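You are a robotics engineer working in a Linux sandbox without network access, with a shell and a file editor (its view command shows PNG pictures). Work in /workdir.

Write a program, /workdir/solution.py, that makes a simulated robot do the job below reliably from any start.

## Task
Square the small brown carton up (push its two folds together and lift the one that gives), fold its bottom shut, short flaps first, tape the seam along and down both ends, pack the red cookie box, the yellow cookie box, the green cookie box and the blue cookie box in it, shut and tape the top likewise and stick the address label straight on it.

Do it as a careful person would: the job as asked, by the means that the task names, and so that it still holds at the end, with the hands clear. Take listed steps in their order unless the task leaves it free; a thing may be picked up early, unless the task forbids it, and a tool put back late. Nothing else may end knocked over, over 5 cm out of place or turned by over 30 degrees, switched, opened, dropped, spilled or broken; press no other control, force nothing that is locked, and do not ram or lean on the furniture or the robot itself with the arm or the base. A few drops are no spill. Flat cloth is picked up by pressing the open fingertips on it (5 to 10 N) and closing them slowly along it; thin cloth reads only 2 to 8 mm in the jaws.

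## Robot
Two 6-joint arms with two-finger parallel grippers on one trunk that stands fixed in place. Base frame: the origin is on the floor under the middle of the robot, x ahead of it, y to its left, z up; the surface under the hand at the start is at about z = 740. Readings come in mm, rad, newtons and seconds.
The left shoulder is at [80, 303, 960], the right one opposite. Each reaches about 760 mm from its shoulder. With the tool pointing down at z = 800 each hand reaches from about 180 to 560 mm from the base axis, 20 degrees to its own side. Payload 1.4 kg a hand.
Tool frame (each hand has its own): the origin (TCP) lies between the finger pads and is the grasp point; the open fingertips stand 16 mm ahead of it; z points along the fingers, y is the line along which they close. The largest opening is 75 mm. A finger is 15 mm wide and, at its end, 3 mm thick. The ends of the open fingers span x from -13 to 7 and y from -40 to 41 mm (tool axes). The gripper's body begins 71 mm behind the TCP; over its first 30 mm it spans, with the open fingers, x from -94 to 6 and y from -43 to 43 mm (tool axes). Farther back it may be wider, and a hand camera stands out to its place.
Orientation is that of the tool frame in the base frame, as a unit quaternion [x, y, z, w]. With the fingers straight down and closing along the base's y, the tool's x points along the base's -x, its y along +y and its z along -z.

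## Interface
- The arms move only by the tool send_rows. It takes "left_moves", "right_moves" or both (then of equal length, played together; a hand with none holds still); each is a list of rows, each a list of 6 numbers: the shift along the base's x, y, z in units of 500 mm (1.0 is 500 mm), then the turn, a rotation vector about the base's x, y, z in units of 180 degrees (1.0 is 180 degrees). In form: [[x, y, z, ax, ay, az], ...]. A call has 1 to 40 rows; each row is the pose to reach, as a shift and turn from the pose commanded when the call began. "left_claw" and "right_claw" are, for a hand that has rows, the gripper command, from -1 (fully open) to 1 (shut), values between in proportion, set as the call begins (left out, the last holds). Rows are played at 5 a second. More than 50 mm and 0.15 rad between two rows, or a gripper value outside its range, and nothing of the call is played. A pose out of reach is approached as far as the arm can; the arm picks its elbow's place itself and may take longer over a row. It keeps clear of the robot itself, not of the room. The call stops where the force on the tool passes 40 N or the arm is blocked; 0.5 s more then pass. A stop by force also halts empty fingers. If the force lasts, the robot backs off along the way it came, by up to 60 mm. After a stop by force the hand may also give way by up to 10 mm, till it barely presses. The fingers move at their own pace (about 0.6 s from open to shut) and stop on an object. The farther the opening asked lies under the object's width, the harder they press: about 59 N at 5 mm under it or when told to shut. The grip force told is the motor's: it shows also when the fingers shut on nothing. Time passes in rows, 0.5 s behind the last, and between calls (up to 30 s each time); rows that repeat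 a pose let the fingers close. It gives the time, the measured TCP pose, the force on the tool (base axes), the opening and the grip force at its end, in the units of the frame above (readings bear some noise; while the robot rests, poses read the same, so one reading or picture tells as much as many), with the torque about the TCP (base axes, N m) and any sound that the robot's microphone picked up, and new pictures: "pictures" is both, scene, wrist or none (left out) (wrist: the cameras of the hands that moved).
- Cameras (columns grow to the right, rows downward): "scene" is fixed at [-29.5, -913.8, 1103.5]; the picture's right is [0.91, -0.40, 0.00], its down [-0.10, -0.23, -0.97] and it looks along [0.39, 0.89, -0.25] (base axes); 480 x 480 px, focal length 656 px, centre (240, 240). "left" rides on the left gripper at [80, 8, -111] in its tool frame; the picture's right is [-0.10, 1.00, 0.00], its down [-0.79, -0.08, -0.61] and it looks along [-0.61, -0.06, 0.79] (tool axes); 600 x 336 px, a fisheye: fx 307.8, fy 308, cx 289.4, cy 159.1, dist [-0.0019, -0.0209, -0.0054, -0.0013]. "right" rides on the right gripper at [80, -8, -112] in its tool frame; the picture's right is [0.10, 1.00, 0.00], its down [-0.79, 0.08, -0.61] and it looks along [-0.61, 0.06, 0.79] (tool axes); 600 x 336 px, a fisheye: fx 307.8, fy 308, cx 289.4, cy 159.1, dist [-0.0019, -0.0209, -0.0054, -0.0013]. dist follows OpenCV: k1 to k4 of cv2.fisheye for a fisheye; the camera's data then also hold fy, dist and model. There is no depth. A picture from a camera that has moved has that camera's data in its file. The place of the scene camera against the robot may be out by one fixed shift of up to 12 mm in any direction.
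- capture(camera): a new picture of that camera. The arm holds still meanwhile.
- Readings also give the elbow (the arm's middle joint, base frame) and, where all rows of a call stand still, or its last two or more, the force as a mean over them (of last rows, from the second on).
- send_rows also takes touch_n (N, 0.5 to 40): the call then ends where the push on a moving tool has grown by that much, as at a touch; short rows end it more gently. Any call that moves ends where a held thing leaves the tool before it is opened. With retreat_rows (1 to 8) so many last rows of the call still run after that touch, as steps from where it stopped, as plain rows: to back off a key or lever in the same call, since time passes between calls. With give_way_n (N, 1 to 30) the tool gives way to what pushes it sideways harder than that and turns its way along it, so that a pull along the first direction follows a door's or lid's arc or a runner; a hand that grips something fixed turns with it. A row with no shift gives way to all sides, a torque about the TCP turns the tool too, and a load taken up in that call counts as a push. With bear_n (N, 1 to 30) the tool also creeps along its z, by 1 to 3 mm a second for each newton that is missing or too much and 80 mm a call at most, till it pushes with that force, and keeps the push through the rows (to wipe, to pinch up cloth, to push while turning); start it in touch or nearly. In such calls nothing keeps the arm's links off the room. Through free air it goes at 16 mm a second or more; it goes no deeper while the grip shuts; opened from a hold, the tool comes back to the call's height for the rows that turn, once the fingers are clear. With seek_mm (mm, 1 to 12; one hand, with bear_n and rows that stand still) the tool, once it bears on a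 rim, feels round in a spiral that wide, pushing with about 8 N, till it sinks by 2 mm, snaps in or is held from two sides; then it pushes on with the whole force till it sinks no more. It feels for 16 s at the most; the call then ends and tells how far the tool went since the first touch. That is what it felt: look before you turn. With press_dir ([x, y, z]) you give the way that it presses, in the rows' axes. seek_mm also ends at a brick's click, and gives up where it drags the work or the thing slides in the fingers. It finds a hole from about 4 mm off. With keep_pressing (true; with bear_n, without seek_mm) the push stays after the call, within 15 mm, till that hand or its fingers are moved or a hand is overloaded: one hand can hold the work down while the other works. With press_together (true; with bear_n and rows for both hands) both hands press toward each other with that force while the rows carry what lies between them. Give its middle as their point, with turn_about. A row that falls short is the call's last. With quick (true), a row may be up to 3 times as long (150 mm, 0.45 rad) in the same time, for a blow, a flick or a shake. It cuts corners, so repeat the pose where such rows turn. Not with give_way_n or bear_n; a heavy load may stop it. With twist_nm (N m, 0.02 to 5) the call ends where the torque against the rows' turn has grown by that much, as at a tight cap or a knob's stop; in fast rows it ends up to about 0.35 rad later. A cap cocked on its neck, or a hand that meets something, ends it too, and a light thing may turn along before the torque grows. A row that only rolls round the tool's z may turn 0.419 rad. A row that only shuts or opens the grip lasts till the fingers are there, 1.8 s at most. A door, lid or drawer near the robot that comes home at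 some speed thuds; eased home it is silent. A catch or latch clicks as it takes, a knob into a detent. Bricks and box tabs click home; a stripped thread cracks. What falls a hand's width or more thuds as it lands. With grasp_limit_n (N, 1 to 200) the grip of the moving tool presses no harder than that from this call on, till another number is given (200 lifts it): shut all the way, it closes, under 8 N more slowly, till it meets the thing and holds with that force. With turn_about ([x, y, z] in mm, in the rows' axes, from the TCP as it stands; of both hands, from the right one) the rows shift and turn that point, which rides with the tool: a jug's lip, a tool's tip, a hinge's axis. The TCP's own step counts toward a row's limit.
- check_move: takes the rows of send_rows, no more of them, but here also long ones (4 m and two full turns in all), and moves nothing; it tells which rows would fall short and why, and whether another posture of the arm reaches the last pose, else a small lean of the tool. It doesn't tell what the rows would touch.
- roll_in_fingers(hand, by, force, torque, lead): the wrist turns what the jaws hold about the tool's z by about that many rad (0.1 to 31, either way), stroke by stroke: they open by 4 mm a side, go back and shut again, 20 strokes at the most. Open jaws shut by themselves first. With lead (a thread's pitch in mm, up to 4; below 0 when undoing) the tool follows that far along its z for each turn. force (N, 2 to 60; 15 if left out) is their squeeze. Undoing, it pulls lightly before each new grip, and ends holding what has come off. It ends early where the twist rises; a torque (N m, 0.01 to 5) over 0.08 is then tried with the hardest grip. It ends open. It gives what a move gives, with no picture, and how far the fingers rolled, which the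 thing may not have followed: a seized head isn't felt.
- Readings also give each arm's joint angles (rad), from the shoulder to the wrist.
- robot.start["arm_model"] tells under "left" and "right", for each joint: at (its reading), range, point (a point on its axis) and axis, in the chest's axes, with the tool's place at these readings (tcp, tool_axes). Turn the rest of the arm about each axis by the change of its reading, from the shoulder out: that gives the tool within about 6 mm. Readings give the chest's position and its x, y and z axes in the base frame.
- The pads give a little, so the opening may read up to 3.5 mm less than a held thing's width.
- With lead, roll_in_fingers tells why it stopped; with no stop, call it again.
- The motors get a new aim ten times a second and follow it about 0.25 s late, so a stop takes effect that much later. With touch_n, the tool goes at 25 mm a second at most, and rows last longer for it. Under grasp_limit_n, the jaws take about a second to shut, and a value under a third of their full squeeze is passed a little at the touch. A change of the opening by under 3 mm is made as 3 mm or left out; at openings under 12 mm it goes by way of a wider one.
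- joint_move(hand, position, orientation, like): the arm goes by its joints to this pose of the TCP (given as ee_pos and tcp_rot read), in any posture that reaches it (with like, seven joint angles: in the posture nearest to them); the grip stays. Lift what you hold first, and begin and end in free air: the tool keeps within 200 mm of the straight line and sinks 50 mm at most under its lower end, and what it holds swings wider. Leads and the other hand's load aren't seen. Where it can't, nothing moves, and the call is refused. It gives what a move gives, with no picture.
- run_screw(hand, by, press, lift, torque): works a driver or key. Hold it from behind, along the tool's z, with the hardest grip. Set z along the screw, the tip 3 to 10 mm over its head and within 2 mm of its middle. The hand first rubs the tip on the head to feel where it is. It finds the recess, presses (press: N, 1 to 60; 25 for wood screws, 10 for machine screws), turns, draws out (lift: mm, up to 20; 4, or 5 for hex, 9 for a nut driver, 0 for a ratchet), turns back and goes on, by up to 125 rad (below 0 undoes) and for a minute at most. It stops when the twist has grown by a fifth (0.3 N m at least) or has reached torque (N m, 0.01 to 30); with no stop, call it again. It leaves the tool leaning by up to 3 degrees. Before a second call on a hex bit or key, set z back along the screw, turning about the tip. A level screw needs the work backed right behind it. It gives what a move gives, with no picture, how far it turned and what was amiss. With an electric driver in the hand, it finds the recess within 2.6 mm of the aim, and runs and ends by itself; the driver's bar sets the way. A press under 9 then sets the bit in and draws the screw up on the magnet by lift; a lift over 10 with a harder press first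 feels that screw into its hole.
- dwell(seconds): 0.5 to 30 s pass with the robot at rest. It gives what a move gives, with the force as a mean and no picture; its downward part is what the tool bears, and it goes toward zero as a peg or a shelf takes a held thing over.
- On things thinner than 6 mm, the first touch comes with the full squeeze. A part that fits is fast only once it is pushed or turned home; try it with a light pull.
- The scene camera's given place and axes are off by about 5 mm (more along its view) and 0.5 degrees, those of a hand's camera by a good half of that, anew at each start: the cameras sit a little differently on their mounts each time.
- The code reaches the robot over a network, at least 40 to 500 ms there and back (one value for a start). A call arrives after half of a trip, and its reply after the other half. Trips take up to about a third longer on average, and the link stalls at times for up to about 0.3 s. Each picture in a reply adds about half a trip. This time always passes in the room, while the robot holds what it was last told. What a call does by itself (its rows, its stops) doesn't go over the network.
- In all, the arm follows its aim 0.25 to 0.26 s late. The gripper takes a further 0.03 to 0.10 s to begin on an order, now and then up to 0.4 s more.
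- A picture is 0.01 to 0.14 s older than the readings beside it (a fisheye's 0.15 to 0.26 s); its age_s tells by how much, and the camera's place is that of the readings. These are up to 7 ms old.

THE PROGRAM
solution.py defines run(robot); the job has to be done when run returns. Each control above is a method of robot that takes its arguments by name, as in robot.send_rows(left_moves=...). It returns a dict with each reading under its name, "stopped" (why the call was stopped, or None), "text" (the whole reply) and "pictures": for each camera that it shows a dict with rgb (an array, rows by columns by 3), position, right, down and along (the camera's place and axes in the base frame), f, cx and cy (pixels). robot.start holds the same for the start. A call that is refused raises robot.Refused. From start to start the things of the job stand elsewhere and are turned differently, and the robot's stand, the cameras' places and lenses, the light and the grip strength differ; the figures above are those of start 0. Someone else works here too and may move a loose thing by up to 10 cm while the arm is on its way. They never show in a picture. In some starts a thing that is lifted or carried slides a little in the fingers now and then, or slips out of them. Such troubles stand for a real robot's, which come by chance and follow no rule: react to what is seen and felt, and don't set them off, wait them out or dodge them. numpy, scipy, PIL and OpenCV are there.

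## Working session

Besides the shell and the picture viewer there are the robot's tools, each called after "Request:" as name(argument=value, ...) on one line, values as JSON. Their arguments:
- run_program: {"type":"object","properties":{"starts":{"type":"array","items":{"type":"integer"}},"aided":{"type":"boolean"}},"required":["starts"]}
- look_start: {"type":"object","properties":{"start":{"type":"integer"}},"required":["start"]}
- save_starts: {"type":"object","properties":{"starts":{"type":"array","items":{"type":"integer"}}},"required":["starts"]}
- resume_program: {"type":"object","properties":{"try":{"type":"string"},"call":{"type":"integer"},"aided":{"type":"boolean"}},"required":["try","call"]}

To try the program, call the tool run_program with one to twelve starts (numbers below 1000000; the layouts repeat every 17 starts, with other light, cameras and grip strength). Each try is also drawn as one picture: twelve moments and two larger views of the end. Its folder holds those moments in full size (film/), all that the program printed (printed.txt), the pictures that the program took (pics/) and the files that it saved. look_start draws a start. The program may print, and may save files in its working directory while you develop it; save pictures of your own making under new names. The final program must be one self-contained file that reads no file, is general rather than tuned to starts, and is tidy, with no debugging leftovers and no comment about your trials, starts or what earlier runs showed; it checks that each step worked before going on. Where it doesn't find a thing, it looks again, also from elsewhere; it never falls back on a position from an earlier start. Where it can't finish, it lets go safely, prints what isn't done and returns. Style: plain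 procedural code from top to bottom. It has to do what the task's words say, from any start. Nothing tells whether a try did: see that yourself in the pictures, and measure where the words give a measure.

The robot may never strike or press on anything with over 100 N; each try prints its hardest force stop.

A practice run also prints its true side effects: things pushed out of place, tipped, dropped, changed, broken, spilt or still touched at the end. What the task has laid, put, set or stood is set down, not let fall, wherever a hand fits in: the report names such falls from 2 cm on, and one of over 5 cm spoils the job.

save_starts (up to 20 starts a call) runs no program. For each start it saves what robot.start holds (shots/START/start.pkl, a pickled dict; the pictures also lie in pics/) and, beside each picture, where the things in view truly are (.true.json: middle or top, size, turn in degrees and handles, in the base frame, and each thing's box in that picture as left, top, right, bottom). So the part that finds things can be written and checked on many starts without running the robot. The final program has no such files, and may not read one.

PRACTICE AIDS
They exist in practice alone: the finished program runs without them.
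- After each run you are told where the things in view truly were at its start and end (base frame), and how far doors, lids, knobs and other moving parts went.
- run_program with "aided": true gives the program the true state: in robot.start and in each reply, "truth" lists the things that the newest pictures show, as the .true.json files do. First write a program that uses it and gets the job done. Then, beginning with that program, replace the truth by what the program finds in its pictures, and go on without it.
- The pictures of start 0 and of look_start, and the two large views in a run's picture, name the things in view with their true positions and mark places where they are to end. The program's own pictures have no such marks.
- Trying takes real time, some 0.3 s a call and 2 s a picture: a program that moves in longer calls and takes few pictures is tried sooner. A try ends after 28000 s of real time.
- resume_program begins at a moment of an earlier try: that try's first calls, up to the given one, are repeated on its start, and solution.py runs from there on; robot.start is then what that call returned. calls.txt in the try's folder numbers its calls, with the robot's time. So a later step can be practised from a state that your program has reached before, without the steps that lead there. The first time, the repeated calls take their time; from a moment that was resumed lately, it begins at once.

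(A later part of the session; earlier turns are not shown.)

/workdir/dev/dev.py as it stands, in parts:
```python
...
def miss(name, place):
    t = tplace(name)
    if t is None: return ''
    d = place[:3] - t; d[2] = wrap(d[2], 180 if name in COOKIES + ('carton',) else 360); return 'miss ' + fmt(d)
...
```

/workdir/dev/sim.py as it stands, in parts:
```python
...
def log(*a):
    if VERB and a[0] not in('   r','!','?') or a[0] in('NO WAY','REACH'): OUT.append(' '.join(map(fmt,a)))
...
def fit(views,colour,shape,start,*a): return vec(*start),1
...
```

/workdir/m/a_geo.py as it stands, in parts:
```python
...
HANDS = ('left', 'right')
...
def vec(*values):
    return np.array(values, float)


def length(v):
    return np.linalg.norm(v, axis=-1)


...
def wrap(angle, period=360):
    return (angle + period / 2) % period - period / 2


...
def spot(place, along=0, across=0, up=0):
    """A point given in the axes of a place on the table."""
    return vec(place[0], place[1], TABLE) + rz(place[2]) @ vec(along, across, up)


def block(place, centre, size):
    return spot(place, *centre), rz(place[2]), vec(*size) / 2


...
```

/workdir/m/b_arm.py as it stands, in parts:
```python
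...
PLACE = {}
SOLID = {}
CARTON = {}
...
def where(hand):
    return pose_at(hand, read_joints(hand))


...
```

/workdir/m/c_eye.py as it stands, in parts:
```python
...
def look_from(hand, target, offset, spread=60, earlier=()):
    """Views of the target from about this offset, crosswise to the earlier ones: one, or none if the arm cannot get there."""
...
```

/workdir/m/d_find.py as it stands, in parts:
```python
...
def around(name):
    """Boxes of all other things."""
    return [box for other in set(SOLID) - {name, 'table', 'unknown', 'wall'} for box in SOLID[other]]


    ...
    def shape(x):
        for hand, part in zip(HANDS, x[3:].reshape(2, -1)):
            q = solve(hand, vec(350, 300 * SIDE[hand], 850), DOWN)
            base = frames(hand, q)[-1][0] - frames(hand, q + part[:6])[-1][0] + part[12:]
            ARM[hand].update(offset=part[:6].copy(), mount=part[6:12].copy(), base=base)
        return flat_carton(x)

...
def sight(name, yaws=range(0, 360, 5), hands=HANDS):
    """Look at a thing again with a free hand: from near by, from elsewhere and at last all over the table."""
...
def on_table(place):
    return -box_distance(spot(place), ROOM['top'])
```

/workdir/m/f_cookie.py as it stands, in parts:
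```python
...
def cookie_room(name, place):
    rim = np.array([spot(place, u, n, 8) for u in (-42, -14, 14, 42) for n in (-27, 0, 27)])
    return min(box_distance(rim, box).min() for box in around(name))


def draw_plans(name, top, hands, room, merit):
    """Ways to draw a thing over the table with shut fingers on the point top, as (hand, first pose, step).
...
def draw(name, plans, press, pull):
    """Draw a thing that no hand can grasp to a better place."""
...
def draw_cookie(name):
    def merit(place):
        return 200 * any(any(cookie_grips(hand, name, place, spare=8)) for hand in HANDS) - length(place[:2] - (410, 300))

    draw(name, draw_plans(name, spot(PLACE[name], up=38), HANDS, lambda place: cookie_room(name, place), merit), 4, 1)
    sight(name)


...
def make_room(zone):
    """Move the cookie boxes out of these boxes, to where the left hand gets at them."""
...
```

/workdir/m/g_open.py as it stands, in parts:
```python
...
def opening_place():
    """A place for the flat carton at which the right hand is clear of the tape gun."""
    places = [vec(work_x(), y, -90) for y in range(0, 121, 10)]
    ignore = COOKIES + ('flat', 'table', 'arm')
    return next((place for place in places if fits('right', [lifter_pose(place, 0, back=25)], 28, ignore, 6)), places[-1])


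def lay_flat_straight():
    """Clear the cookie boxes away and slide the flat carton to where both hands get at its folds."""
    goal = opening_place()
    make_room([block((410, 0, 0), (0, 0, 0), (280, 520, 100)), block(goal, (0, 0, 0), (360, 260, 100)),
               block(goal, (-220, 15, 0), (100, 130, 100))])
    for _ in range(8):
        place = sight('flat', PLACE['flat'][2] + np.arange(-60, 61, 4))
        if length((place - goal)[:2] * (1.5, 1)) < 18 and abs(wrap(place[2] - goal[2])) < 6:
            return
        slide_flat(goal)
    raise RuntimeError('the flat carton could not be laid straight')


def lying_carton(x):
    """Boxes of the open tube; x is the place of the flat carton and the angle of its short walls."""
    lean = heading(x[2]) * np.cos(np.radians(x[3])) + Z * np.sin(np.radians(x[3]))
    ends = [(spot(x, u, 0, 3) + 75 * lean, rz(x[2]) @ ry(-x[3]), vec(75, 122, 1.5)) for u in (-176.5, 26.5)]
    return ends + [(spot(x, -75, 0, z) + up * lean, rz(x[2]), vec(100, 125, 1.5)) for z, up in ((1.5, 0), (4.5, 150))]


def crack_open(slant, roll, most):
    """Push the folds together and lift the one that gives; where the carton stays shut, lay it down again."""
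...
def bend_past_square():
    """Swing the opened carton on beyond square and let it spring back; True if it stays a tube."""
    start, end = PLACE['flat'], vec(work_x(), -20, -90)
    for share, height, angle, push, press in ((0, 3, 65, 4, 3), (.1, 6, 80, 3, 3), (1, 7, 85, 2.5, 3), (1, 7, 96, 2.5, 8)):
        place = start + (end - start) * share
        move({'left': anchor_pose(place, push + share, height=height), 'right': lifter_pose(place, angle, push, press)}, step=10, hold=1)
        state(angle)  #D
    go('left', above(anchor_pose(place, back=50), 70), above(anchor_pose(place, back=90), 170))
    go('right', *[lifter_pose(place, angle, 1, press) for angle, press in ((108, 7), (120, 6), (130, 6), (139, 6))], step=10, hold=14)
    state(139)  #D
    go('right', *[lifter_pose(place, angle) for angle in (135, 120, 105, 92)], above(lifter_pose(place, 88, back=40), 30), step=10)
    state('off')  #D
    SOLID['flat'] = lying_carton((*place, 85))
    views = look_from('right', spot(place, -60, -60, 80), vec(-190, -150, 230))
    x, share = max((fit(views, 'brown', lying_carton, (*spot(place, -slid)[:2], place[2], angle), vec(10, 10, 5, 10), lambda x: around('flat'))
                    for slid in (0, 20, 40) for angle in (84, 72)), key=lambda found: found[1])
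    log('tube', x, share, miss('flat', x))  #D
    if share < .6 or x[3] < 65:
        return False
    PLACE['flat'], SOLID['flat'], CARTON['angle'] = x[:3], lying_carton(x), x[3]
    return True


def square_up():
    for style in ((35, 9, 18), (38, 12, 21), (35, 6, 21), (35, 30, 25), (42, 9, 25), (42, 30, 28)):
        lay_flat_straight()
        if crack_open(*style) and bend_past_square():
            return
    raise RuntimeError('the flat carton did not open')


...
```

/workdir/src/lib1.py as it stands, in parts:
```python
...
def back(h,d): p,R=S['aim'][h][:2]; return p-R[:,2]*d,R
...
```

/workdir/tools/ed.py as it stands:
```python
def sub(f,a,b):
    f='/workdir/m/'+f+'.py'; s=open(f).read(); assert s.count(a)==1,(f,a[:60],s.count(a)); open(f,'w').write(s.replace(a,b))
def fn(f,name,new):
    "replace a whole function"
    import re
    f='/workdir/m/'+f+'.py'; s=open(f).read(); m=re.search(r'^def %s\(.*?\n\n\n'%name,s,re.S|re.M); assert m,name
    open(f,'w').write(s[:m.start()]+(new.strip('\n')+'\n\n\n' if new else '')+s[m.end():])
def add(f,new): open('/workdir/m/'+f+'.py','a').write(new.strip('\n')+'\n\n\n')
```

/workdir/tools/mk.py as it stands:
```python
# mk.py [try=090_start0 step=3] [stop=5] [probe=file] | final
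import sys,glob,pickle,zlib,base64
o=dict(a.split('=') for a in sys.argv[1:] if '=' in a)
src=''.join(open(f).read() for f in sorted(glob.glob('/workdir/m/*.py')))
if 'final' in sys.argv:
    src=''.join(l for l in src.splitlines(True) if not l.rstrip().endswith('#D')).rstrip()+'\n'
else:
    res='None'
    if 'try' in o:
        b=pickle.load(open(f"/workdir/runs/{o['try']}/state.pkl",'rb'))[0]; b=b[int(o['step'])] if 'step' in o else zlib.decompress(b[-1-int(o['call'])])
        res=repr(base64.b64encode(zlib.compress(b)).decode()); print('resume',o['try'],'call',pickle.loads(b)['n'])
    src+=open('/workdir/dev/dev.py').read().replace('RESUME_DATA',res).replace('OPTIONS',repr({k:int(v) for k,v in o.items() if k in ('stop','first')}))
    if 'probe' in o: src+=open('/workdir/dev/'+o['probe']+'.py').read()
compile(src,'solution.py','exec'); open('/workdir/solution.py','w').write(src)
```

```bash
cd /workdir; cat > /tmp/e.py <<'E'
exec(open('tools/ed.py').read())
s=open('m/g_open.py').read()
a=s.index("    SOLID['flat'] = lying_carton((*place, 85))"); b=s.index("def square_up")
s=s[:a]+'''    PLACE['flat'], SOLID['flat'] = place, lying_carton((*place, 85))


def tube_shows():
    """Look whether the carton stands open as a tube, and note where."""
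    place, views = PLACE['flat'], []
    guesses = [(*spot(place, -slid)[:2], place[2], angle) for slid in (0, 20, 40) for angle in (84, 72)]
    for offset in ((-190, -150, 230), (-160, -130, 270), (-80, -200, 250)):
        views += look_from('right', spot(place, -60, -60, 80), vec(*offset), earlier=views)
        if len(views) > 1:
            x, share = max((fit(views, 'brown', lying_carton, guess, vec(10, 10, 5, 10), lambda x: around('flat')) for guess in guesses),
                           key=lambda found: found[1])
            log('tube', x, share, miss('flat', x))  #D
            if share > .55 and x[3] > 65:
                PLACE['flat'], SOLID['flat'], CARTON['angle'] = x[:3], lying_carton(x), x[3]
                return True
    return False


'''+s[b:]
open('m/g_open.py','w').write(s)
sub('g_open',' and let it spring back; True if it stays a tube."""',' and let it spring back."""')
sub('g_open','''        if crack_open(*style) and bend_past_square():
            return
''','''        if crack_open(*style):
            bend_past_square()
            if tube_shows():
                return
''')
sub('g_open','''    make_room([block((410, 0, 0), (0, 0, 0), (280, 520, 100)), block(goal, (0, 0, 0), (360, 260, 100)),
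               block(goal, (-220, 15, 0), (100, 130, 100))])''','''    turns = np.linspace(0, wrap(PLACE['flat'][2] - goal[2]), 13)
    make_room([block((410, 0, 0), (0, 0, 0), (280, 520, 100)), block(goal, (-220, 15, 0), (100, 130, 100))]
              + [block(goal + turn * Z, (0, 0, 0), (360, 260, 100)) for turn in turns])''')
sub('f_cookie','''    draw(name, draw_plans(name, spot(PLACE[name], up=38), HANDS, lambda place: cookie_room(name, place), merit), 4, 1)
    sight(name)''','''    before = PLACE[name]
    if length((sight(name) - before)[:2]) < 10:
        draw(name, draw_plans(name, spot(PLACE[name], up=38), HANDS, lambda place: cookie_room(name, place), merit), 4, 1)
        sight(name)''')
E
python3 /tmp/e.py; cat dev/stubs.py; python3 dev/sim.py "[4,8,15,16,9,12]" "[0,1,2]" | cut -c1-200; python3 tools/mk.py try=139_start59 step=1 stop=4
```

```text
def tape_shows(): sight_carton('left'); make_way('left'); return True
def look(hand): NOW['view']={'hand':hand,'q':read_joints(hand),'seat':(vec(80,0,-112),axes(vec(-.61,0,.79),Y))}; return NOW['view']
def watch_gun(): hold_gun(taping_grip()); return 0
def unrolled(): return True
4.0 ok n376 23s | 
4.1 ok n392 23s | turn_over* r gun=0; turn_over r gun=0
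4.2 ok n383 19s | turn_over* r gun=0; turn_over r gun=0
8.0 ok n387 20s | 
8.1 ok n386 24s | turn_over r gun=-4; turn_over r gun=-6
8.2 ok n388 19s | 
15.0 ok n372 22s | turn_over* r gun=0; turn_over r gun=0
15.1 ok n372 19s | turn_over* r gun=0; turn_over r gun=0
15.2 ok n384 23s | turn_over* r gun=0; turn_over r gun=0
16.0 ok n399 25s | turn_over r gun=-1; turn_over r gun=-3
16.1 ok n375 24s | turn_over r gun=-1; turn_over r gun=-3; peel_label r gun=1
16.2 ok n383 22s | turn_over* r gun=0; turn_over r gun=0
9.0 ok n366 22s | turn_over r gun=1
9.1 ok n375 20s | turn_over r gun=0
9.2 ok n375 19s | turn_over* r gun=0; turn_over r gun=0
12.0 ok n357 21s | turn_over* r gun=0; turn_over r gun=0
12.1 ok n352 22s | turn_over* r gun=0; turn_over r gun=0
12.2 ok n365 24s | turn_over* r gun=0; turn_over r gun=0
resume 139_start59 call 64
```

```bash
cd /workdir; python3 tools/mk.py; ls runs | grep -E "start(2|19|36)$"; ls shots shots/2 shots/2/pics 2>/dev/null | tr '\n' ' '; cat dev/off.py
```

```text
020_start2
091_start2
shots: 0 1 10 11 12 13 14 15 16 2 3 4 5 6 7 8 9  shots/2: pics start.pkl  shots/2/pics: 000_left.json 000_left.png 000_left.true.json 000_right.json 000_right.png 000_right.true.json 000_scene.json 000_scene.png 000_scene.true.json # offline use: exec(open('/workdir/dev/off.py').read())
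import glob,pickle,time,sys,os
for _f in sorted(glob.glob('/workdir/m/*.py')): exec(compile(open(_f).read(),_f,'exec'))
np.set_printoptions(precision=1, suppress=True, linewidth=190)
exec(compile(open('/workdir/dev/dev.py').read().replace('RESUME_DATA','None').replace('OPTIONS','{}'),'dev.py','exec'))
DEV['off']=True
class _R: pass
def setup(s=0):
    r=_R(); r.start=pickle.load(open(f'/workdir/shots/{s}/start.pkl','rb')); begin(r)
setup()
def mont(ims,c=2,s=1,out='/workdir/view/a.png'):
    ims=[cv2.resize(np.ascontiguousarray(i if i.ndim==3 else np.dstack([np.clip(i*255,0,255)]*3)).astype(np.uint8),None,fx=s,fy=s,interpolation=cv2.INTER_AREA) for i in ims]
    ims+=[ims[0]*0]*(-len(ims)%c)
    cv2.imwrite(out,np.vstack([np.hstack(ims[i:i+c]) for i in range(0,len(ims),c)])[...,::-1])
def dq(h,pose): return np.degrees(joints(h,pose)).round()
def load(t,lo=0,hi=1e9,step=None,call=None):
    saved,raw,st=pickle.load(open(glob.glob(f'/workdir/runs/{t}/state.pkl')[-1],'rb'))
    if step is not None: st=pickle.loads(saved[step])
    if call is not None: st=pickle.loads(zlib.decompress(saved[-1-call]))
    DEV['T']=st.get('T',{})
    for k,v in STORES().items(): v.clear(); v.update(st.get(k,{}))
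    if 'carton' in PLACE: set_carton()
    out=[]
    for n,h,p,now,T in raw:
        if lo<=n<=hi:
            NOW.update(now); v=develop(h,dict(p,rgb=cv2.imdecode(p['rgb'],1))); v.update(n=n,T=T); out.append(v); DEV['T']=T
    return out
class Dry:
    "a robot that does exactly what it is told"
    def send_rows(self,**a):
        r={k:v for k,v in NOW.items() if k.startswith(('left_','right_','t'))}; r.update(stopped=None,text='')
        for h in HANDS:
            if h+'_moves' in a:
                p,R,_=ARM[h]['sent']; row=np.array(a[h+'_moves'][-1]); p=p+row[:3]*500; R=rotation(row[3:]*np.pi)@R
                r[h+'_ee_pos']=p; r[h+'_tcp_rot']=Rotation.from_matrix(R).as_quat()
                if h in DEV['lastpose']: r[h+'_joint angles']=np.insert(joints(h,DEV['lastpose'][h]),2,0)
            if h+'_claw' in a: r[h+'_opening']=max((1-a[h+'_claw'])*37.5,DEV.get('held',2))
        o=[]
        for h,L in DEV['track'].items():
            q=np.array([joints(h,p) for p in L]); w=r[h+'_opening']; names=list(SOLID)+['arm']
            g={k:round(float(clearance(h,q,w,[x for x in names if x!=k]).min())) for k in names}
            if len(DEV['track'])==2: g['arm']=round(min(float(ball_gap(*[np.concatenate(body(k,joints(k,DEV['track'][k][i]),r[k+'_opening'])) for k in HANDS]))-25 for i in range(len(L))))
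            m=np.degrees(np.minimum(q-LOW,HIGH-q).min(0)); g={k:v for k,v in g.items() if v<DEV.get('thr',15) and k not in DEV.get('mute',())}
            if m.min()<DEV.get('sthr',12) or g: o.append('%s J%d:%.0f %s'%(h[0],m.argmin()+1,m.min(),' '.join('%s=%d'%x for x in g.items())))
        DEV['track']={}
        if o:
            f=[f for f in traceback.extract_stack() if '/m/' in f.filename and 'b_arm' not in f.filename]
            print('  ',f and '%s:%d'%(f[-1].name,f[-1].lineno),' | '.join(o))
        return r
def dry(**k):
    global watch
    ROBOT['link']=Dry(); DEV.update(dry=True,track={},lastpose={},**k)
    def watch(h,pose): DEV['track'].setdefault(h,[]).append(pose); DEV['lastpose'][h]=pose
    for h in HANDS: NOW[h+'_joint angles']=np.insert(joints(h,aim(h)),2,0)
def scene(s,leaf=(680,50,0)):
    sys.path.insert(0,'/workdir/tools'); from lay import layout
    setup(); T=layout(s)
    for c in COOKIES: t=T[c+' cookie box']; put(c,(*t['centre'][:2],t['yaw']))
    t=T.get('red tape gun',dict(centre=(400,-270),yaw=8)); put('gun',(*t['centre'][:2],t['yaw'])); GUN['home']=PLACE['gun']
    t=T['address label']; put('label',(*t['centre'][:2],t['yaw']+90)); put('leaflet',leaf)
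    t=T.get('small brown carton',dict(centre=(430,80),yaw=-90)); put('flat',(*spot((*t['centre'][:2],t['yaw']),75)[:2],t['yaw']))
    SOLID['wall']=[block((0,0,0),(0,800*s,500),(3000,400,1000)) for s in (1,-1)]
    mark_table()
    for h in HANDS: ARM[h].update(aim=home(h)+(0,),sent=home(h)+(0,))
def home(h): return pose_at(h,PARKED)
```

```bash
cd /workdir; ls runs/091_start2 runs/091_start2/film | tr '\n' ' ' | cut -c1-900; python3 -c "
import cv2
im=cv2.imread('runs/091_start2/film.png'); print(im.shape); h=im.shape[0]; cv2.imwrite('view/a.png',im[int(h*.5):])"
```

```text
runs/091_start2: calls.txt film film.png fit060_01.jpg fit060_02.jpg log.txt pics printed.txt solution.py state.pkl  runs/091_start2/film: 00_0s.png 01_12s.png 02_17s.png 03_34s.png 04_48s.png 05_53s.png 06_70s.png 07_76s.png 08_89s.png 09_103s.png 10_109s.png 11_118s.png 
(1000, 1280, 3)
```

View /workdir/view/a.png

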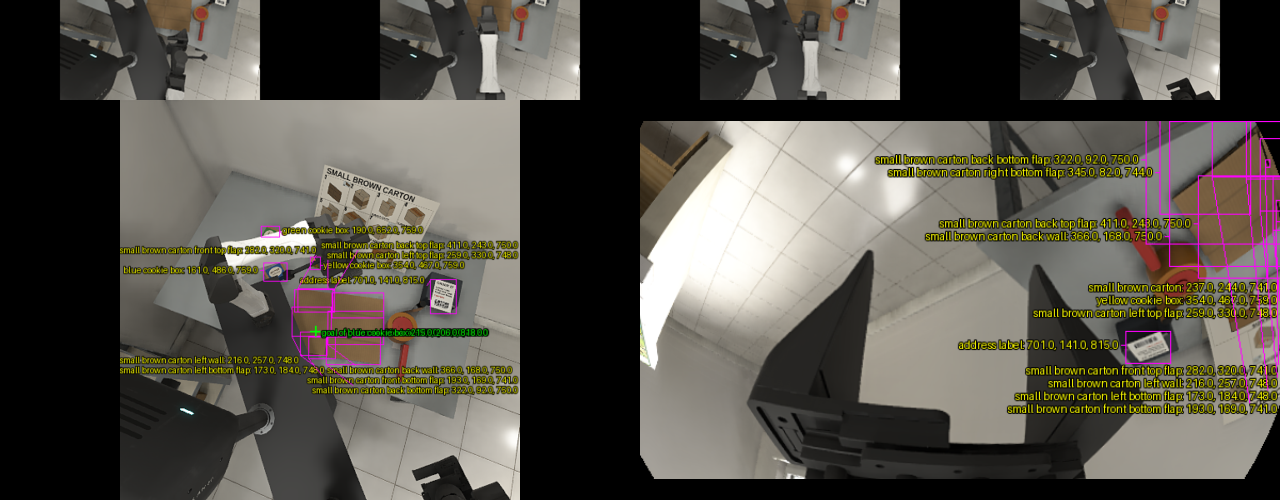

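```bash
cd /workdir; cat > /tmp/e.py <<'E'
exec(open('tools/ed.py').read())
sub('g_open','''    goal = opening_place()
''','''    goal = opening_place()
    if on_table(goal * (1, 0, 1) - 175 * Y) < -20:
        raise RuntimeError('the table does not stand in front of both arms')
''')
E
python3 /tmp/e.py; STOP=2 python3 dev/sim.py "range(17)" "[0,1]" | grep -v " ok " | cut -c1-200; python3 tools/mk.py
```

```text
2.0 FAIL 1 the table does not stand in front of both arms [] n0 0s | 
2.1 FAIL 1 the table does not stand in front of both arms [] n0 0s | 
```

Request:
run_program(starts=[76,56,57,61,65,72], aided=true)

```text
start 76: the program ran to its end; ended at 1417 s after 572 calls; force stops 0; side effects: none; picture: runs/140_start76/film.png
truly, at the start (base frame, mm): red cookie box middle [408.0, 445.0, 759.0], turned 2.0 degrees; small brown carton inside top [445.0, 28.0, 818.0], turned 96.0 degrees; yellow cookie box middle [539.0, 376.0, 759.0], turned 101.0 degrees; green cookie box middle [653.0, 314.0, 759.0], turned -131.0 degrees; blue cookie box middle [600.0, 201.0, 759.0], turned -85.0 degrees; address label middle [549.0, -397.0, 815.0], turned -99.0 degrees; small brown carton left top flap middle [319.0, -10.0, 748.0], turned to 0.0 degrees (shut 90.0, open 0.0); small brown carton front top flap middle [313.0, 14.0, 741.0], turned to 0.0 degrees (shut 90.0, open 0.0); small brown carton left wall middle [403.0, -1.0, 748.0], turned to 2.0 degrees (shut 90.0, open 0.0); small brown carton left bottom flap middle [487.0, 8.0, 748.0], turned to 0.0 degrees (shut 90.0, open 0.0); small brown carton back top flap middle [297.0, 163.0, 750.0], turned to 0.0 degrees (shut 90.0, open 0.0); small brown carton front bottom flap middle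 [488.0, 33.0, 741.0], turned to 0.0 degrees (shut 90.0, open 0.0); small brown carton back wall middle [385.0, 173.0, 750.0], turned to 178.0 degrees (shut 90.0, open 0.0); red tape gun middle [464.0, -268.0, 769.0], turned -1.0 degrees; small brown carton back bottom flap middle [472.0, 182.0, 750.0], turned to 0.0 degrees (shut 90.0, open 0.0); label feeder middle [575.0, -401.0, 777.0], turned -99.0 degrees
truly, at the end (base frame, mm): small brown carton middle [485.0, -16.0, 791.0], turned -86.0 degrees; address label middle [377.0, -16.0, 843.0], turned 4.0 degrees; small brown carton right top flap middle [412.0, -87.0, 838.0], turned to 90.0 degrees (shut 90.0, open 0.0); small brown carton back top flap middle [371.0, -29.0, 841.0], turned to 90.3 degrees (shut 90.0, open 0.0); small brown carton right wall middle [416.0, -125.0, 791.0], turned to 88.0 degrees (shut 90.0, open 0.0); small brown carton left top flap middle [406.0, 40.0, 838.0], turned to 90.0 degrees (shut 90.0, open 0.0); small brown carton front top flap middle [447.0, -19.0, 841.0], turned to 90.1 degrees (shut 90.0, open 0.0); red tape gun middle [445.0, -265.0, 769.0], turned 9.0 degrees
truly, parts that move: small brown carton left top flap turns from 90 (shut) to 0 (open) degrees: 0 at the start, 0 to 134.4 on the way, 90 at the end; small brown carton front top flap turns from 90 (shut) to 0 (open) degrees: 0 at the start, -5.3 to 90.2 on the way, 90.1 at the end; small brown carton left wall turns from 90 (shut) to 0 (open) degrees: 2 at the start, 2 to 135 on the way, 88 at the end; small brown carton left bottom flap turns from 90 (shut) to 0 (open) degrees: 0 at the start, -0.2 to 151.8 on the way, 89.7 at the end; small brown carton back top flap turns from 90 (shut) to 0 (open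) degrees: 0 at the start, -0.9 to 90.3 on the way, 90.3 at the end; small brown carton front bottom flap turns from 90 (shut) to 0 (open) degrees: 0 at the start, -0.2 to 90.3 on the way, 90 at the end; small brown carton back wall turns from 90 (shut) to 0 (open) degrees: 178 at the start, 45 to 178 on the way, 92 at the end; small brown carton back bottom flap turns from 90 (shut) to 0 (open) degrees: 0 at the start, -7.3 to 90.3 on the way, 90 at the end
OK to 16 # 572

start 56: the program ran to its end; ended at 747 s after 355 calls; force stops 0; side effects: post carton front top is still touched; picture: runs/140_start56/film.png
truly, at the start (base frame, mm): small brown carton middle [377.0, 119.0, 741.0], turned -64.0 degrees; red cookie box middle [331.0, 358.0, 759.0], turned 132.0 degrees; small brown carton inside top [337.0, 100.0, 818.0], turned -64.0 degrees; yellow cookie box middle [512.0, 396.0, 759.0], turned -14.0 degrees; green cookie box middle [354.0, 485.0, 759.0], turned 62.0 degrees; blue cookie box middle [575.0, 224.0, 759.0], turned 159.0 degrees; address label middle [606.0, -375.0, 815.0], turned -100.0 degrees; small brown carton back bottom flap middle [362.0, -54.0, 750.0], turned to 0.0 degrees (shut 90.0, open 0.0); small brown carton right bottom flap middle [376.0, -76.0, 744.0], turned to -0.0 degrees (shut 90.0, open 0.0); small brown carton front bottom flap middle [297.0, 81.0, 741.0], turned to 0.0 degrees (shut 90.0, open 0.0); small brown carton left bottom flap middle [290.0, 105.0, 748.0], turned to 0.0 degrees (shut 90.0, open 0.0); small brown carton back wall middle [442.0, -16.0, 750.0], turned to 178.0 degrees (shut 90.0, open 0.0); small brown carton right wall middle [452.0, -39.0, 744.0], turned to 2.0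 degrees (shut 90.0, open 0.0); small brown carton left wall middle [366.0, 141.0, 748.0], turned to 2.0 degrees (shut 90.0, open 0.0); red tape gun middle [371.0, -275.0, 769.0], turned 11.0 degrees; small brown carton back top flap middle [521.0, 22.0, 750.0], turned to 0.0 degrees (shut 90.0, open 0.0)
truly, at the end (base frame, mm): small brown carton middle [441.0, 40.0, 793.0], turned -127.0 degrees; blue cookie box middle [439.0, 107.0, 804.0], turned 52.0 degrees; address label middle [606.0, -375.0, 815.0], turned -100.0 degrees; small brown carton right top flap middle [317.0, 4.0, 878.0], turned to -0.7 degrees (shut 90.0, open 0.0); small brown carton front top flap middle [440.0, 42.0, 881.0], turned to 2.1 degrees (shut 90.0, open 0.0); carton leaflet middle [758.0, 156.0, 873.0], turned -87.0 degrees; small brown carton right wall middle [316.0, 3.0, 794.0], turned to 87.4 degrees (shut 90.0, open 0.0); small brown carton left top flap middle [440.0, 166.0, 876.0], turned to 0.0 degrees (shut 90.0, open 0.0); small brown carton back wall middle [316.0, 128.0, 793.0], turned to 92.6 degrees (shut 90.0, open 0.0); small brown carton left wall middle [440.0, 165.0, 791.0], turned to 87.4 degrees (shut 90.0, open 0.0); red tape gun middle [366.0, -275.0, 769.0], turned -59.0 degrees
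truly, parts that move: small brown carton back bottom flap turns from 90 (shut) to 0 (open) degrees: 0 at the start, -7.6 to 90.1 on the way, 89.9 at the end; small brown carton right bottom flap turns from 90 (shut) to 0 (open) degrees: -0 at the start, -0.1 to 151.2 on the way, 89.7 at the end; small brown carton front bottom flap turns from 90 (shut) to 0 (open) degrees: 0 at the start, -0.7 to 90.3 on the way, 90 at the end; small brown carton left bottom flap turns from 90 (shut) to 0 (open) degrees: 0 at the start, 0 to 151.8 on the way, 89.7 at the end; small brown carton back wall turns from 90 (shut) to 0 (open) degrees: 178 at the start, 45 to 178 on the way, 92.6 at the end; small brown carton right wall turns from 90 (shut) to 0 (open) degrees: 2 at the start, 2 to 135 on the way, 87.4 at the end; small brown carton left wall turns from 90 (shut) to 0 (open) degrees: 2 at the start, 2 to 135 on the way, 87.4 at the end; small brown carton back top flap turns from 90 (shut) to 0 (open) degrees: 0 at the start, 0 to 2.4 on the way, 1.1 at the end
FAIL 9 # 355 the yellow was not found

start 57: the program ran to its end; ended at 1109 s after 565 calls; force stops 0; side effects: none; picture: runs/140_start57/film.png
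truly, at the start (base frame, mm): small brown carton middle [434.0, 146.0, 741.0], turned -87.0 degrees; red cookie box middle [251.0, 297.0, 759.0], turned -131.0 degrees; small brown carton inside top [389.0, 144.0, 818.0], turned -87.0 degrees; yellow cookie box middle [368.0, 337.0, 759.0], turned -101.0 degrees; green cookie box middle [305.0, 485.0, 759.0], turned 66.0 degrees; blue cookie box middle [510.0, 350.0, 759.0], turned -75.0 degrees; address label middle [523.0, -371.0, 815.0], turned -87.0 degrees; small brown carton back bottom flap middle [353.0, -8.0, 750.0], turned to 0.0 degrees (shut 90.0, open 0.0); small brown carton front bottom flap middle [346.0, 141.0, 741.0], turned to 0.0 degrees (shut 90.0, open 0.0); small brown carton left bottom flap middle [348.0, 167.0, 748.0], turned to 0.0 degrees (shut 90.0, open 0.0); small brown carton back wall middle [441.0, -4.0, 750.0], turned to 178.0 degrees (shut 90.0, open 0.0); small brown carton left wall middle [432.0, 171.0, 748.0], turned to 2.0 degrees (shut 90.0, open 0.0); small brown carton back top flap middle [529.0, 0.0, 750.0], turned to 0.0 degrees (shut 90.0, open 0.0); red tape gun middle [401.0, -223.0, 769.0], turned 18.0 degrees; small brown carton left top flap middle [517.0, 175.0, 748.0], turned to 0.0 degrees (shut 90.0, open 0.0); small brown carton front top flap middle [521.0, 150.0, 741.0], turned to 0.0 degrees (shut 90.0, open 0.0)
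truly, at the end (base frame, mm): small brown carton middle [487.0, -18.0, 791.0], turned -86.0 degrees; small brown carton inside top [411.0, -23.0, 747.0], turned -86.0 degrees; address label middle [379.0, -22.0, 844.0], turned 4.0 degrees; small brown carton right top flap middle [414.0, -89.0, 838.0], turned to 90.0 degrees (shut 90.0, open 0.0); small brown carton back top flap middle [373.0, -30.0, 841.0], turned to 90.3 degrees (shut 90.0, open 0.0); small brown carton right wall middle [417.0, -126.0, 791.0], turned to 88.0 degrees (shut 90.0, open 0.0); small brown carton left top flap middle [408.0, 39.0, 838.0], turned to 90.0 degrees (shut 90.0, open 0.0); red tape gun middle [395.0, -224.0, 769.0], turned 19.0 degrees; small brown carton front top flap middle [449.0, -20.0, 841.0], turned to 89.8 degrees (shut 90.0, open 0.0)
truly, parts that move: small brown carton back bottom flap turns from 90 (shut) to 0 (open) degrees: 0 at the start, -7.2 to 90.1 on the way, 90 at the end; small brown carton front bottom flap turns from 90 (shut) to 0 (open) degrees: 0 at the start, 0 to 90.3 on the way, 90 at the end; small brown carton left bottom flap turns from 90 (shut) to 0 (open) degrees: 0 at the start, -0.1 to 152 on the way, 89.7 at the end; small brown carton back wall turns from 90 (shut) to 0 (open) degrees: 178 at the start, 45 to 178 on the way, 92 at the end; small brown carton left wall turns from 90 (shut) to 0 (open) degrees: 2 at the start, 2 to 135 on the way, 88 at the end; small brown carton back top flap turns from 90 (shut) to 0 (open) degrees: 0 at the start, -2.1 to 90.3 on the way, 90.3 at the end; small brown carton left top flap turns from 90 (shut) to 0 (open) degrees: 0 at the start, 0 to 134.4 on the way, 90 at the end; small brown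 carton front top flap turns from 90 (shut) to 0 (open) degrees: 0 at the start, -5.8 to 89.9 on the way, 89.8 at the end
OK to 16 # 565

start 61: the program ran to its end; ended at 1230 s after 535 calls; force stops 0; side effects: none; picture: runs/140_start61/film.png
truly, at the start (base frame, mm): small brown carton middle [260.0, 84.0, 741.0], turned -86.0 degrees; red cookie box middle [291.0, 331.0, 759.0], turned -126.0 degrees; small brown carton inside top [216.0, 81.0, 818.0], turned -86.0 degrees; yellow cookie box middle [413.0, 270.0, 759.0], turned 12.0 degrees; green cookie box middle [478.0, 423.0, 759.0], turned 8.0 degrees; blue cookie box middle [320.0, 503.0, 759.0], turned -155.0 degrees; address label middle [465.0, -407.0, 815.0], turned -97.0 degrees; small brown carton back wall middle [271.0, -65.0, 750.0], turned to 178.0 degrees (shut 90.0, open 0.0); small brown carton back top flap middle [359.0, -59.0, 750.0], turned to 0.0 degrees (shut 90.0, open 0.0); small brown carton left wall middle [259.0, 110.0, 748.0], turned to 2.0 degrees (shut 90.0, open 0.0); small brown carton back bottom flap middle [183.0, -71.0, 750.0], turned to 0.0 degrees (shut 90.0, open 0.0); small brown carton front top flap middle [348.0, 91.0, 741.0], turned to 0.0 degrees (shut 90.0, open 0.0); small brown carton front bottom flap middle [173.0, 78.0, 741.0], turned to 0.0 degrees (shut 90.0, open 0.0); small brown carton left top flap middle [343.0, 116.0, 748.0], turned to 0.0 degrees (shut 90.0, open 0.0); small brown carton left bottom flap middle [174.0, 103.0, 748.0], turned to 0.0 degrees (shut 90.0, open 0.0); red tape gun middle [339.0, -252.0, 769.0], turned 4.0 degrees
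truly, at the end (base frame, mm): small brown carton middle [485.0, -13.0, 791.0], turned -87.0 degrees; address label middle [376.0, -11.0, 843.0], turned 3.0 degrees; small brown carton right top flap middle [411.0, -84.0, 838.0], turned to 90.0 degrees (shut 90.0, open 0.0); small brown carton left top flap middle [406.0, 44.0, 838.0], turned to 90.0 degrees (shut 90.0, open 0.0); small brown carton back top flap middle [370.0, -25.0, 841.0], turned to 90.3 degrees (shut 90.0, open 0.0); red tape gun middle [340.0, -248.0, 769.0], turned 5.0 degrees; small brown carton right wall middle [414.0, -121.0, 791.0], turned to 88.1 degrees (shut 90.0, open 0.0); small brown carton left wall middle [403.0, 81.0, 791.0], turned to 88.1 degrees (shut 90.0, open 0.0); small brown carton front top flap middle [447.0, -15.0, 841.0], turned to 90.2 degrees (shut 90.0, open 0.0)
truly, parts that move: small brown carton back wall turns from 90 (shut) to 0 (open) degrees: 178 at the start, 45 to 178 on the way, 91.9 at the end; small brown carton back top flap turns from 90 (shut) to 0 (open) degrees: 0 at the start, -1.6 to 90.3 on the way, 90.3 at the end; small brown carton left wall turns from 90 (shut) to 0 (open) degrees: 2 at the start, 2 to 135 on the way, 88.1 at the end; small brown carton back bottom flap turns from 90 (shut) to 0 (open) degrees: 0 at the start, -7.7 to 90.2 on the way, 90 at the end; small brown carton front top flap turns from 90 (shut) to 0 (open) degrees: 0 at the start, -5.7 to 90.3 on the way, 90.2 at the end; small brown carton front bottom flap turns from 90 (shut) to 0 (open) degrees: 0 at the start, 0 to 90.3 on the way, 90 at the end; small brown carton left top flap turns from 90 (shut) to 0 (open) degrees: 0 at the start, -0.4 to 134.2 on the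 way, 90 at the end; small brown carton left bottom flap turns from 90 (shut) to 0 (open) degrees: 0 at the start, 0 to 152.2 on the way, 89.7 at the end
OK to 16 # 535

start 65: the program ran to its end; ended at 1156 s after 586 calls; force stops 0; side effects: none; picture: runs/140_start65/film.png
truly, at the start (base frame, mm): small brown carton middle [303.0, 102.0, 741.0], turned -80.0 degrees; red cookie box middle [392.0, 401.0, 759.0], turned -68.0 degrees; small brown carton inside top [259.0, 95.0, 818.0], turned -80.0 degrees; yellow cookie box middle [355.0, 281.0, 759.0], turned 131.0 degrees; green cookie box middle [587.0, 376.0, 759.0], turned -38.0 degrees; blue cookie box middle [521.0, 235.0, 759.0], turned 35.0 degrees; address label middle [485.0, -397.0, 815.0], turned -76.0 degrees; small brown carton back bottom flap middle [241.0, -60.0, 750.0], turned to 0.0 degrees (shut 90.0, open 0.0); small brown carton back wall middle [328.0, -46.0, 750.0], turned to 178.0 degrees (shut 90.0, open 0.0); small brown carton front bottom flap middle [217.0, 87.0, 741.0], turned to 0.0 degrees (shut 90.0, open 0.0); small brown carton back top flap middle [415.0, -31.0, 750.0], turned to 0.0 degrees (shut 90.0, open 0.0); small brown carton left bottom flap middle [216.0, 113.0, 748.0], turned to 0.0 degrees (shut 90.0, open 0.0); small brown carton left wall middle [299.0, 127.0, 748.0], turned to 2.0 degrees (shut 90.0, open 0.0); small brown carton front top flap middle [390.0, 117.0, 741.0], turned to 0.0 degrees (shut 90.0, open 0.0); small brown carton left top flap middle [382.0, 141.0, 748.0], turned to 0.0 degrees (shut 90.0, open 0.0); red tape gun middle [470.0, -227.0, 769.0], turned 16.0 degrees
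truly, at the end (base frame, mm): small brown carton middle [487.0, -16.0, 791.0], turned -86.0 degrees; address label middle [377.0, -19.0, 843.0], turned 4.0 degrees; small brown carton right top flap middle [414.0, -87.0, 838.0], turned to 90.0 degrees (shut 90.0, open 0.0); small brown carton left top flap middle [407.0, 40.0, 838.0], turned to 90.0 degrees (shut 90.0, open 0.0); small brown carton back top flap middle [373.0, -29.0, 841.0], turned to 90.3 degrees (shut 90.0, open 0.0); small brown carton left wall middle [403.0, 78.0, 791.0], turned to 88.0 degrees (shut 90.0, open 0.0); small brown carton right wall middle [418.0, -125.0, 791.0], turned to 88.0 degrees (shut 90.0, open 0.0); small brown carton front top flap middle [449.0, -18.0, 841.0], turned to 90.0 degrees (shut 90.0, open 0.0)
truly, parts that move: small brown carton back bottom flap turns from 90 (shut) to 0 (open) degrees: 0 at the start, -9 to 90 on the way, 90 at the end; small brown carton back wall turns from 90 (shut) to 0 (open) degrees: 178 at the start, 45 to 178 on the way, 92 at the end; small brown carton front bottom flap turns from 90 (shut) to 0 (open) degrees: 0 at the start, 0 to 90.3 on the way, 90 at the end; small brown carton back top flap turns from 90 (shut) to 0 (open) degrees: 0 at the start, -2.3 to 90.3 on the way, 90.3 at the end; small brown carton left bottom flap turns from 90 (shut) to 0 (open) degrees: 0 at the start, 0 to 152 on the way, 89.7 at the end; small brown carton left wall turns from 90 (shut) to 0 (open) degrees: 2 at the start, 2 to 135 on the way, 88 at the end; small brown carton front top flap turns from 90 (shut) to 0 (open) degrees: 0 at the start, -5.8 to 90 on the way, 90 at the end; small brown carton left top flap turns from 90 (shut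) to 0 (open) degrees: 0 at the start, 0 to 134.4 on the way, 90 at the end
OK to 16 # 586

start 72: the program ran to its end; ended at 671 s after 334 calls; force stops 0; side effects: post carton left bottom is still touched; post carton front bottom is still touched; tape gun is still touched; post carton back bottom is still touched; picture: runs/140_start72/film.png
truly, at the start (base frame, mm): small brown carton middle [456.0, 30.0, 741.0], turned -101.0 degrees; red cookie box middle [437.0, 376.0, 759.0], turned -102.0 degrees; small brown carton inside top [412.0, 39.0, 818.0], turned -101.0 degrees; yellow cookie box middle [543.0, 223.0, 759.0], turned 1.0 degrees; green cookie box middle [688.0, 219.0, 759.0], turned 95.0 degrees; blue cookie box middle [632.0, -95.0, 759.0], turned -161.0 degrees; address label middle [447.0, -472.0, 815.0], turned -91.0 degrees; label feeder middle [473.0, -472.0, 777.0], turned -91.0 degrees; red tape gun middle [425.0, -311.0, 769.0], turned 6.0 degrees; apple middle [-30.0, 641.0, 831.0], turned 26.0 degrees; small brown carton right bottom flap middle [339.0, -125.0, 744.0], turned to -0.0 degrees (shut 90.0, open 0.0); small brown carton right wall middle [422.0, -142.0, 744.0], turned to 2.0 degrees (shut 90.0, open 0.0); small brown carton back bottom flap middle [340.0, -100.0, 750.0], turned to 0.0 degrees (shut 90.0, open 0.0); small brown carton back wall middle [427.0, -117.0, 750.0], turned to 178.0 degrees (shut 90.0, open 0.0); small brown carton back top flap middle [513.0, -134.0, 750.0], turned to 0.0 degrees (shut 90.0, open 0.0)
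truly, at the end (base frame, mm): small brown carton middle [342.0, -16.0, 865.0], turned -93.0 degrees; red cookie box middle [437.0, 376.0, 759.0], turned -102.0 degrees; small brown carton inside top [419.0, -20.0, 910.0], turned -93.0 degrees; green cookie box middle [593.0, 252.0, 759.0], turned 95.0 degrees; blue cookie box middle [309.0, 350.0, 759.0], turned -113.0 degrees; address label middle [447.0, -472.0, 815.0], turned -91.0 degrees; small brown carton left bottom flap middle [423.0, 46.0, 912.0], turned to 90.1 degrees (shut 90.0, open 0.0); small brown carton front bottom flap middle [380.0, -18.0, 915.0], turned to 90.3 degrees (shut 90.0, open 0.0); red tape gun middle [398.0, -139.0, 1126.0], turned -93.0 degrees; small brown carton left wall middle [424.0, 84.0, 865.0], turned to 91.3 degrees (shut 90.0, open 0.0); small brown carton back bottom flap middle [477.0, -19.0, 949.0], turned to 29.0 degrees (shut 90.0, open 0.0); small brown carton right bottom flap middle [415.0, -81.0, 912.0], turned to 90.0 degrees (shut 90.0, open 0.0); small brown carton back wall middle [495.0, -20.0, 865.0], turned to 88.7 degrees (shut 90.0, open 0.0); small brown carton left top flap middle [424.0, 83.0, 781.0], turned to 1.2 degrees (shut 90.0, open 0.0); small brown carton right wall middle [414.0, -119.0, 865.0], turned to 91.3 degrees (shut 90.0, open 0.0); small brown carton front top flap middle [344.0, -16.0, 778.0], turned to 2.6 degrees (shut 90.0, open 0.0)
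truly, parts that move: small brown carton right bottom flap turns from 90 (shut) to 0 (open) degrees: -0 at the start, -0 to 150.8 on the way, 90 at the end; small brown carton right wall turns from 90 (shut) to 0 (open) degrees: 2 at the start, 2 to 92.4 on the way, 91.3 at the end; small brown carton back bottom flap turns from 90 (shut) to 0 (open) degrees: 0 at the start, -8.2 to 59 on the way, 29 at the end; small brown carton back wall turns from 90 (shut) to 0 (open) degrees: 178 at the start, 45 to 178 on the way, 88.7 at the end; small brown carton back top flap turns from 90 (shut) to 0 (open) degrees: 0 at the start, 0 to 2.3 on the way, 2.3 at the end; small brown carton right top flap turns from 90 (shut) to 0 (open) degrees: -0 at the start, -0 to -0 on the way, 0 at the end; small brown carton front bottom flap turns from 90 (shut) to 0 (open) degrees: 0 at the start, 0 to 90.3 on the way, 90.3 at the end; small brown carton left bottom flap turns from 90 (shut) to 0 (open) degrees: 0 at the start, 0 to 152.3 on the way, 90.1 at the end
FAIL 6 # 334 the tape does not lie along the seam
```

```bash
cd /workdir; grep -n "== 9" runs/140_start56/log.txt; tools/l 140_start56 284 356 | grep -v "low slack" | cut -c1-200
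```

```text
190:#289 == 9 packing the cookie boxes t 585 cpu 40
#285 rolled l d[-5 -2 -4] F[0 7 0] w0 r d[-4 3 -2] F[0 -8 1] w0 mid [424 0 878] y-89 t83 th87 Bb90 Fb90 Lb90 Rb90
#286 down l d[0 -3 6] F[0 8 2] w0 r d[1 3 3] F[0 -9 1] w0 mid [434 2 791] y-90 t90 th87 Bb90 Fb90 Lb90 Rb90
#289 == 9 packing the cookie boxes t 585 cpu 40
#294 carton [434.6 3.3 -88.9 1.6] 0.97 miss [0.6 1.8 0.6]
#297 holds l d[2 -1 2] F[0 0 -1] w0 r d[-1 4 17] F[0 -1 6] w2 t89 th87 Ft3
#298 [-5.4 -0.8 0.3] l d[2 -1 2] F[0 0 -1] w0 r d[5 1 7] F[2 0 0] w2 t90 th87
#299 [-1.2 -0.1 0.4] l d[2 -1 2] F[0 -1 -1] w0 r d[5 1 7] F[1 0 -1] w2 t90 th87
#304 carton [370.9 85.1 -126.3 3.8] 0.87 miss [-0.1 31.1 15.4]
#306 red [328.1 360.2 131.9] 0.50 miss [-2.9 2.2 -0.1]
#309 took red (0, -8, 0) 52.0 [330. 357. 811.] y132.0 t0
#311 red [390. 141. 772.] y-126.0 t1
#311 in l d[-1 -4 0] F[-1 -1 -1] w52 r d[4 3 8] F[-1 -1 0] w2 t90 th87
#314 red [390. 141. 766.] y-126.0 t1 0.93
#314 out l d[-1 1 -1] F[0 0 0] w61 r d[4 3 8] F[-2 -2 0] w2 mid [370 88 794] y-126 t90 th87
#316 yellow [522.1 398.1 166.5] 0.59 miss [10.1 2.1 0.5]
#318 yellow [524.2 396.7 166. ] 0.50 miss [12.2 0.7 0. ]
#321 took yellow (180, -8, 8) 54.8 [510. 395. 805.] y-15.0 t0
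#323 yellow [440. 107. 789.] y-127.0 t9
#323 in l d[-2 -1 6] F[-2 1 6] w54 r d[6 2 8] F[0 -2 0] w2 t90 th87
#326 yellow [443. 106. 766.] y-127.0 t1 0.46
#326 out l d[0 0 1] F[-1 2 0] w60 r d[7 0 7] F[0 -2 0] w2 mid [374 86 793] y-127 t90 th87
#328 yellow [444.4 106.7 53.2] 0.50 miss [1.4 0.7 0.2]
#330 blue [462.4 501. 159.5] 0.65 miss [4.4 1. -0.5]
#333 took blue (180, -8, 0) 52.5 [458. 501. 807.] y160.0 t0
#335 blue [440. 104. 808.] y52.0 t13
#335 in l d[-2 2 21] F[-7 2 15] w53 r d[7 0 8] F[1 -1 -1] w2 t90 th87
#338 blue [439. 106. 804.] y52.0 t0 0.62
#338 out l d[-1 1 -1] F[0 0 -1] w61 r d[9 -2 7] F[0 -1 1] w2 mid [378 83 792] y-127 t90 th87 Ft3
#340 weak yellow [384.4 -29.3 100. ] 0.11
#342 weak yellow [384.4 -29.3 100. ] 0.11
#344 weak yellow [384.4 -29.3 100. ] 0.11
#355 weak yellow [704. 142. 5.] 0.06
#355 weak yellow [704. 142. 5.] 0.06
#355 weak yellow [704. 142. 5.] 0.06
#355 FAIL the yellow was not found ['pack', 'rearrange', 'draw_cookie', 'sight']
```

```bash
cd /workdir; awk '/== 4/,/== 5/' runs/140_start72/log.txt | grep -v -E "low slack| r [0-9]" | cut -c1-170 | sed -n '2,8p;17,50p'; ls runs/140_start72/fit2[01]*
```

```text
#156 carton [389.9 -6.8 -90. -3.6] 0.78 miss [2.4 -0.3 -0.3]
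#159 holds l d[0 -1 -2] F[-1 -1 0] w2 r d[1 1 8] F[-3 -1 0] w2 mid [386 -12 866] y-90 t90 th89
#163 [3.9 -1.1 0.5] l d[-3 1 -3] F[-1 2 -1] w2 r d[-3 -1 -1] F[1 0 1] w14 mid [406 -26 866] y-89 t90 th89
#168 carton [407.5 -24.4 -89.3 -1.9] 0.95 miss [0.5 1.1 -0.4]
#168 dragged l d[-2 -1 1] F[1 -1 0] w2 r d[-2 0 -3] F[-1 1 0] w74 mid [407 -26 866] y-89 t90 th89
#171 (10, 14, 190) l d[-1 -4 0] F[-2 4 2] w2 r d[-1 6 0] F[-1 -6 0] w75 mid [406 -26 866] y-89 t90 th89 Rb14
#172 (33, 25, 190) l d[-1 -3 0] F[-2 3 3] w2 r d[1 -2 -1] F[-1 -5 0] w75 mid [408 -26 866] y-89 t90 th88 Rb25
#190 (33, 25, 190) l d[-3 2 0] F[-3 6 2] w75 r d[4 1 -2] F[1 -2 2] w2 mid [410 -30 866] y-89 t91 th92 Bb-5 Lb22 Rb86
#191 (44, 42, 223) l d[-4 0 -3] F[-3 5 1] w75 r d[4 1 -2] F[0 -4 2] w2 mid [411 -30 865] y-88 t90 th92 Bb-5 Lb39 Rb86
#192 (61, 58, 231) l d[-4 0 -1] F[-1 3 5] w75 r d[3 1 -2] F[-2 0 0] w2 mid [410 -30 865] y-89 t90 th92 Bb-5 Lb58 Rb86
#193 (77, 80, 242) l d[-3 -2 -4] F[1 1 4] w75 r d[3 -1 -1] F[-3 0 2] w2 mid [410 -30 865] y-88 t90 th92 Bb-5 Lb81 Rb86
#194 (90, 96, 230) l d[-3 -1 -5] F[2 0 3] w75 r d[4 -1 -2] F[2 -2 4] w2 mid [410 -30 865] y-88 t90 th92 Bb-6 Lb98 Rb86
#197 over l d[-5 8 -7] F[-2 -2 0] w14 r d[4 -3 -3] F[1 3 4] w2 mid [410 -20 866] y-90 t90 th87 Bb-6 Lb152 Rb86
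#199 left it l d[0 -1 -2] F[-2 1 -2] w15 r d[3 1 -2] F[-2 1 2] w2 mid [410 -22 867] y-89 t91 th87 Bb-5 Lb92 Rb86
#201 pressed l d[-1 -4 12] F[2 -2 9] w75 r d[3 1 -2] F[-2 0 2] w2 mid [410 -22 865] y-89 t90 th87 Bb-6 Lb88 Rb86
#202 25 l d[-4 -1 2] F[0 -1 2] w75 r d[1 0 -1] F[2 0 4] w2 mid [408 -22 866] y-90 t90 th87 Bb24 Ft3 Lb92 Rb94
#203 58 l d[-4 -1 2] F[0 -1 2] w75 r d[0 -2 -2] F[1 0 3] w2 mid [407 -24 866] y-90 t90 th87 Bb57 Ft3 Lb93 Rb94
#207 (10, 21, 290) l d[3 6 0] F[-6 2 -1] w75 r d[-6 3 -4] F[5 1 1] w2 mid [403 -20 866] y-89 t90 th88 Bb59 Fb16 Lb87 Rb89
#208 (40, 21, 290) l d[-7 5 -8] F[-7 2 2] w75 r d[0 -1 -3] F[5 2 2] w2 mid [410 -23 865] y-91 t90 th88 Bb52 Fb16 Lb87 Rb89
#209 (40, 34, 366) l d[-10 6 -12] F[-9 1 4] w75 r d[-1 0 -3] F[8 2 0] w2 mid [411 -24 865] y-92 t90 th88 Bb52 Fb26 Lb87 Rb88
#210 (53, 50, 391) l d[-7 4 -10] F[-6 1 4] w75 r d[1 0 -3] F[4 2 0] w2 mid [412 -24 865] y-92 t90 th88 Bb50 Fb47 Lb88 Rb88
#211 (69, 74, 403) l d[-8 4 -10] F[-5 0 7] w75 r d[1 -1 -4] F[6 1 0] w2 mid [412 -24 865] y-92 t90 th88 Bb50 Fb77 Lb89 Rb88
#212 (90, 87, 382) l d[-7 1 0] F[-5 1 12] w74 r d[6 -4 -3] F[3 2 3] w2 mid [418 -26 865] y-93 t90 th89 Bb56 Fb90 Lb90 Rb90
#214 right off l d[-5 -1 1] F[-1 1 10] w74 r d[1 2 -1] F[-1 1 -2] w14 mid [418 -32 865] y-96 t90 th87 Bb32 Fb90 Lb90 Rb90
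#215 12 l d[-10 -2 -2] F[-2 0 10] w70 r d[1 1 -1] F[0 1 -1] w14 mid [418 -32 865] y-96 t90 th87 Bb32 Fb90 Ft-3 Lb90 Rb90
#216 5 l d[-12 -8 -3] F[-1 -2 12] w62 r d[1 1 -1] F[0 1 -1] w14 mid [418 -31 865] y-96 t90 th87 Bb32 Fb90 Lb90 Rb90
#217 0 l d[-13 -13 -2] F[0 -3 13] w56 r d[1 1 -1] F[-1 1 -1] w14 mid [416 -29 866] y-96 t90 th87 Bb32 Fb90 Lb90 Rb90
#219 carton [417.6 -27.7 -96.4 -1.1] 0.89 miss [1.1 1.3 0.1]
#219 == 5 taking the tape gun t 491 cpu 31
runs/140_start72/fit219_28.jpg
```

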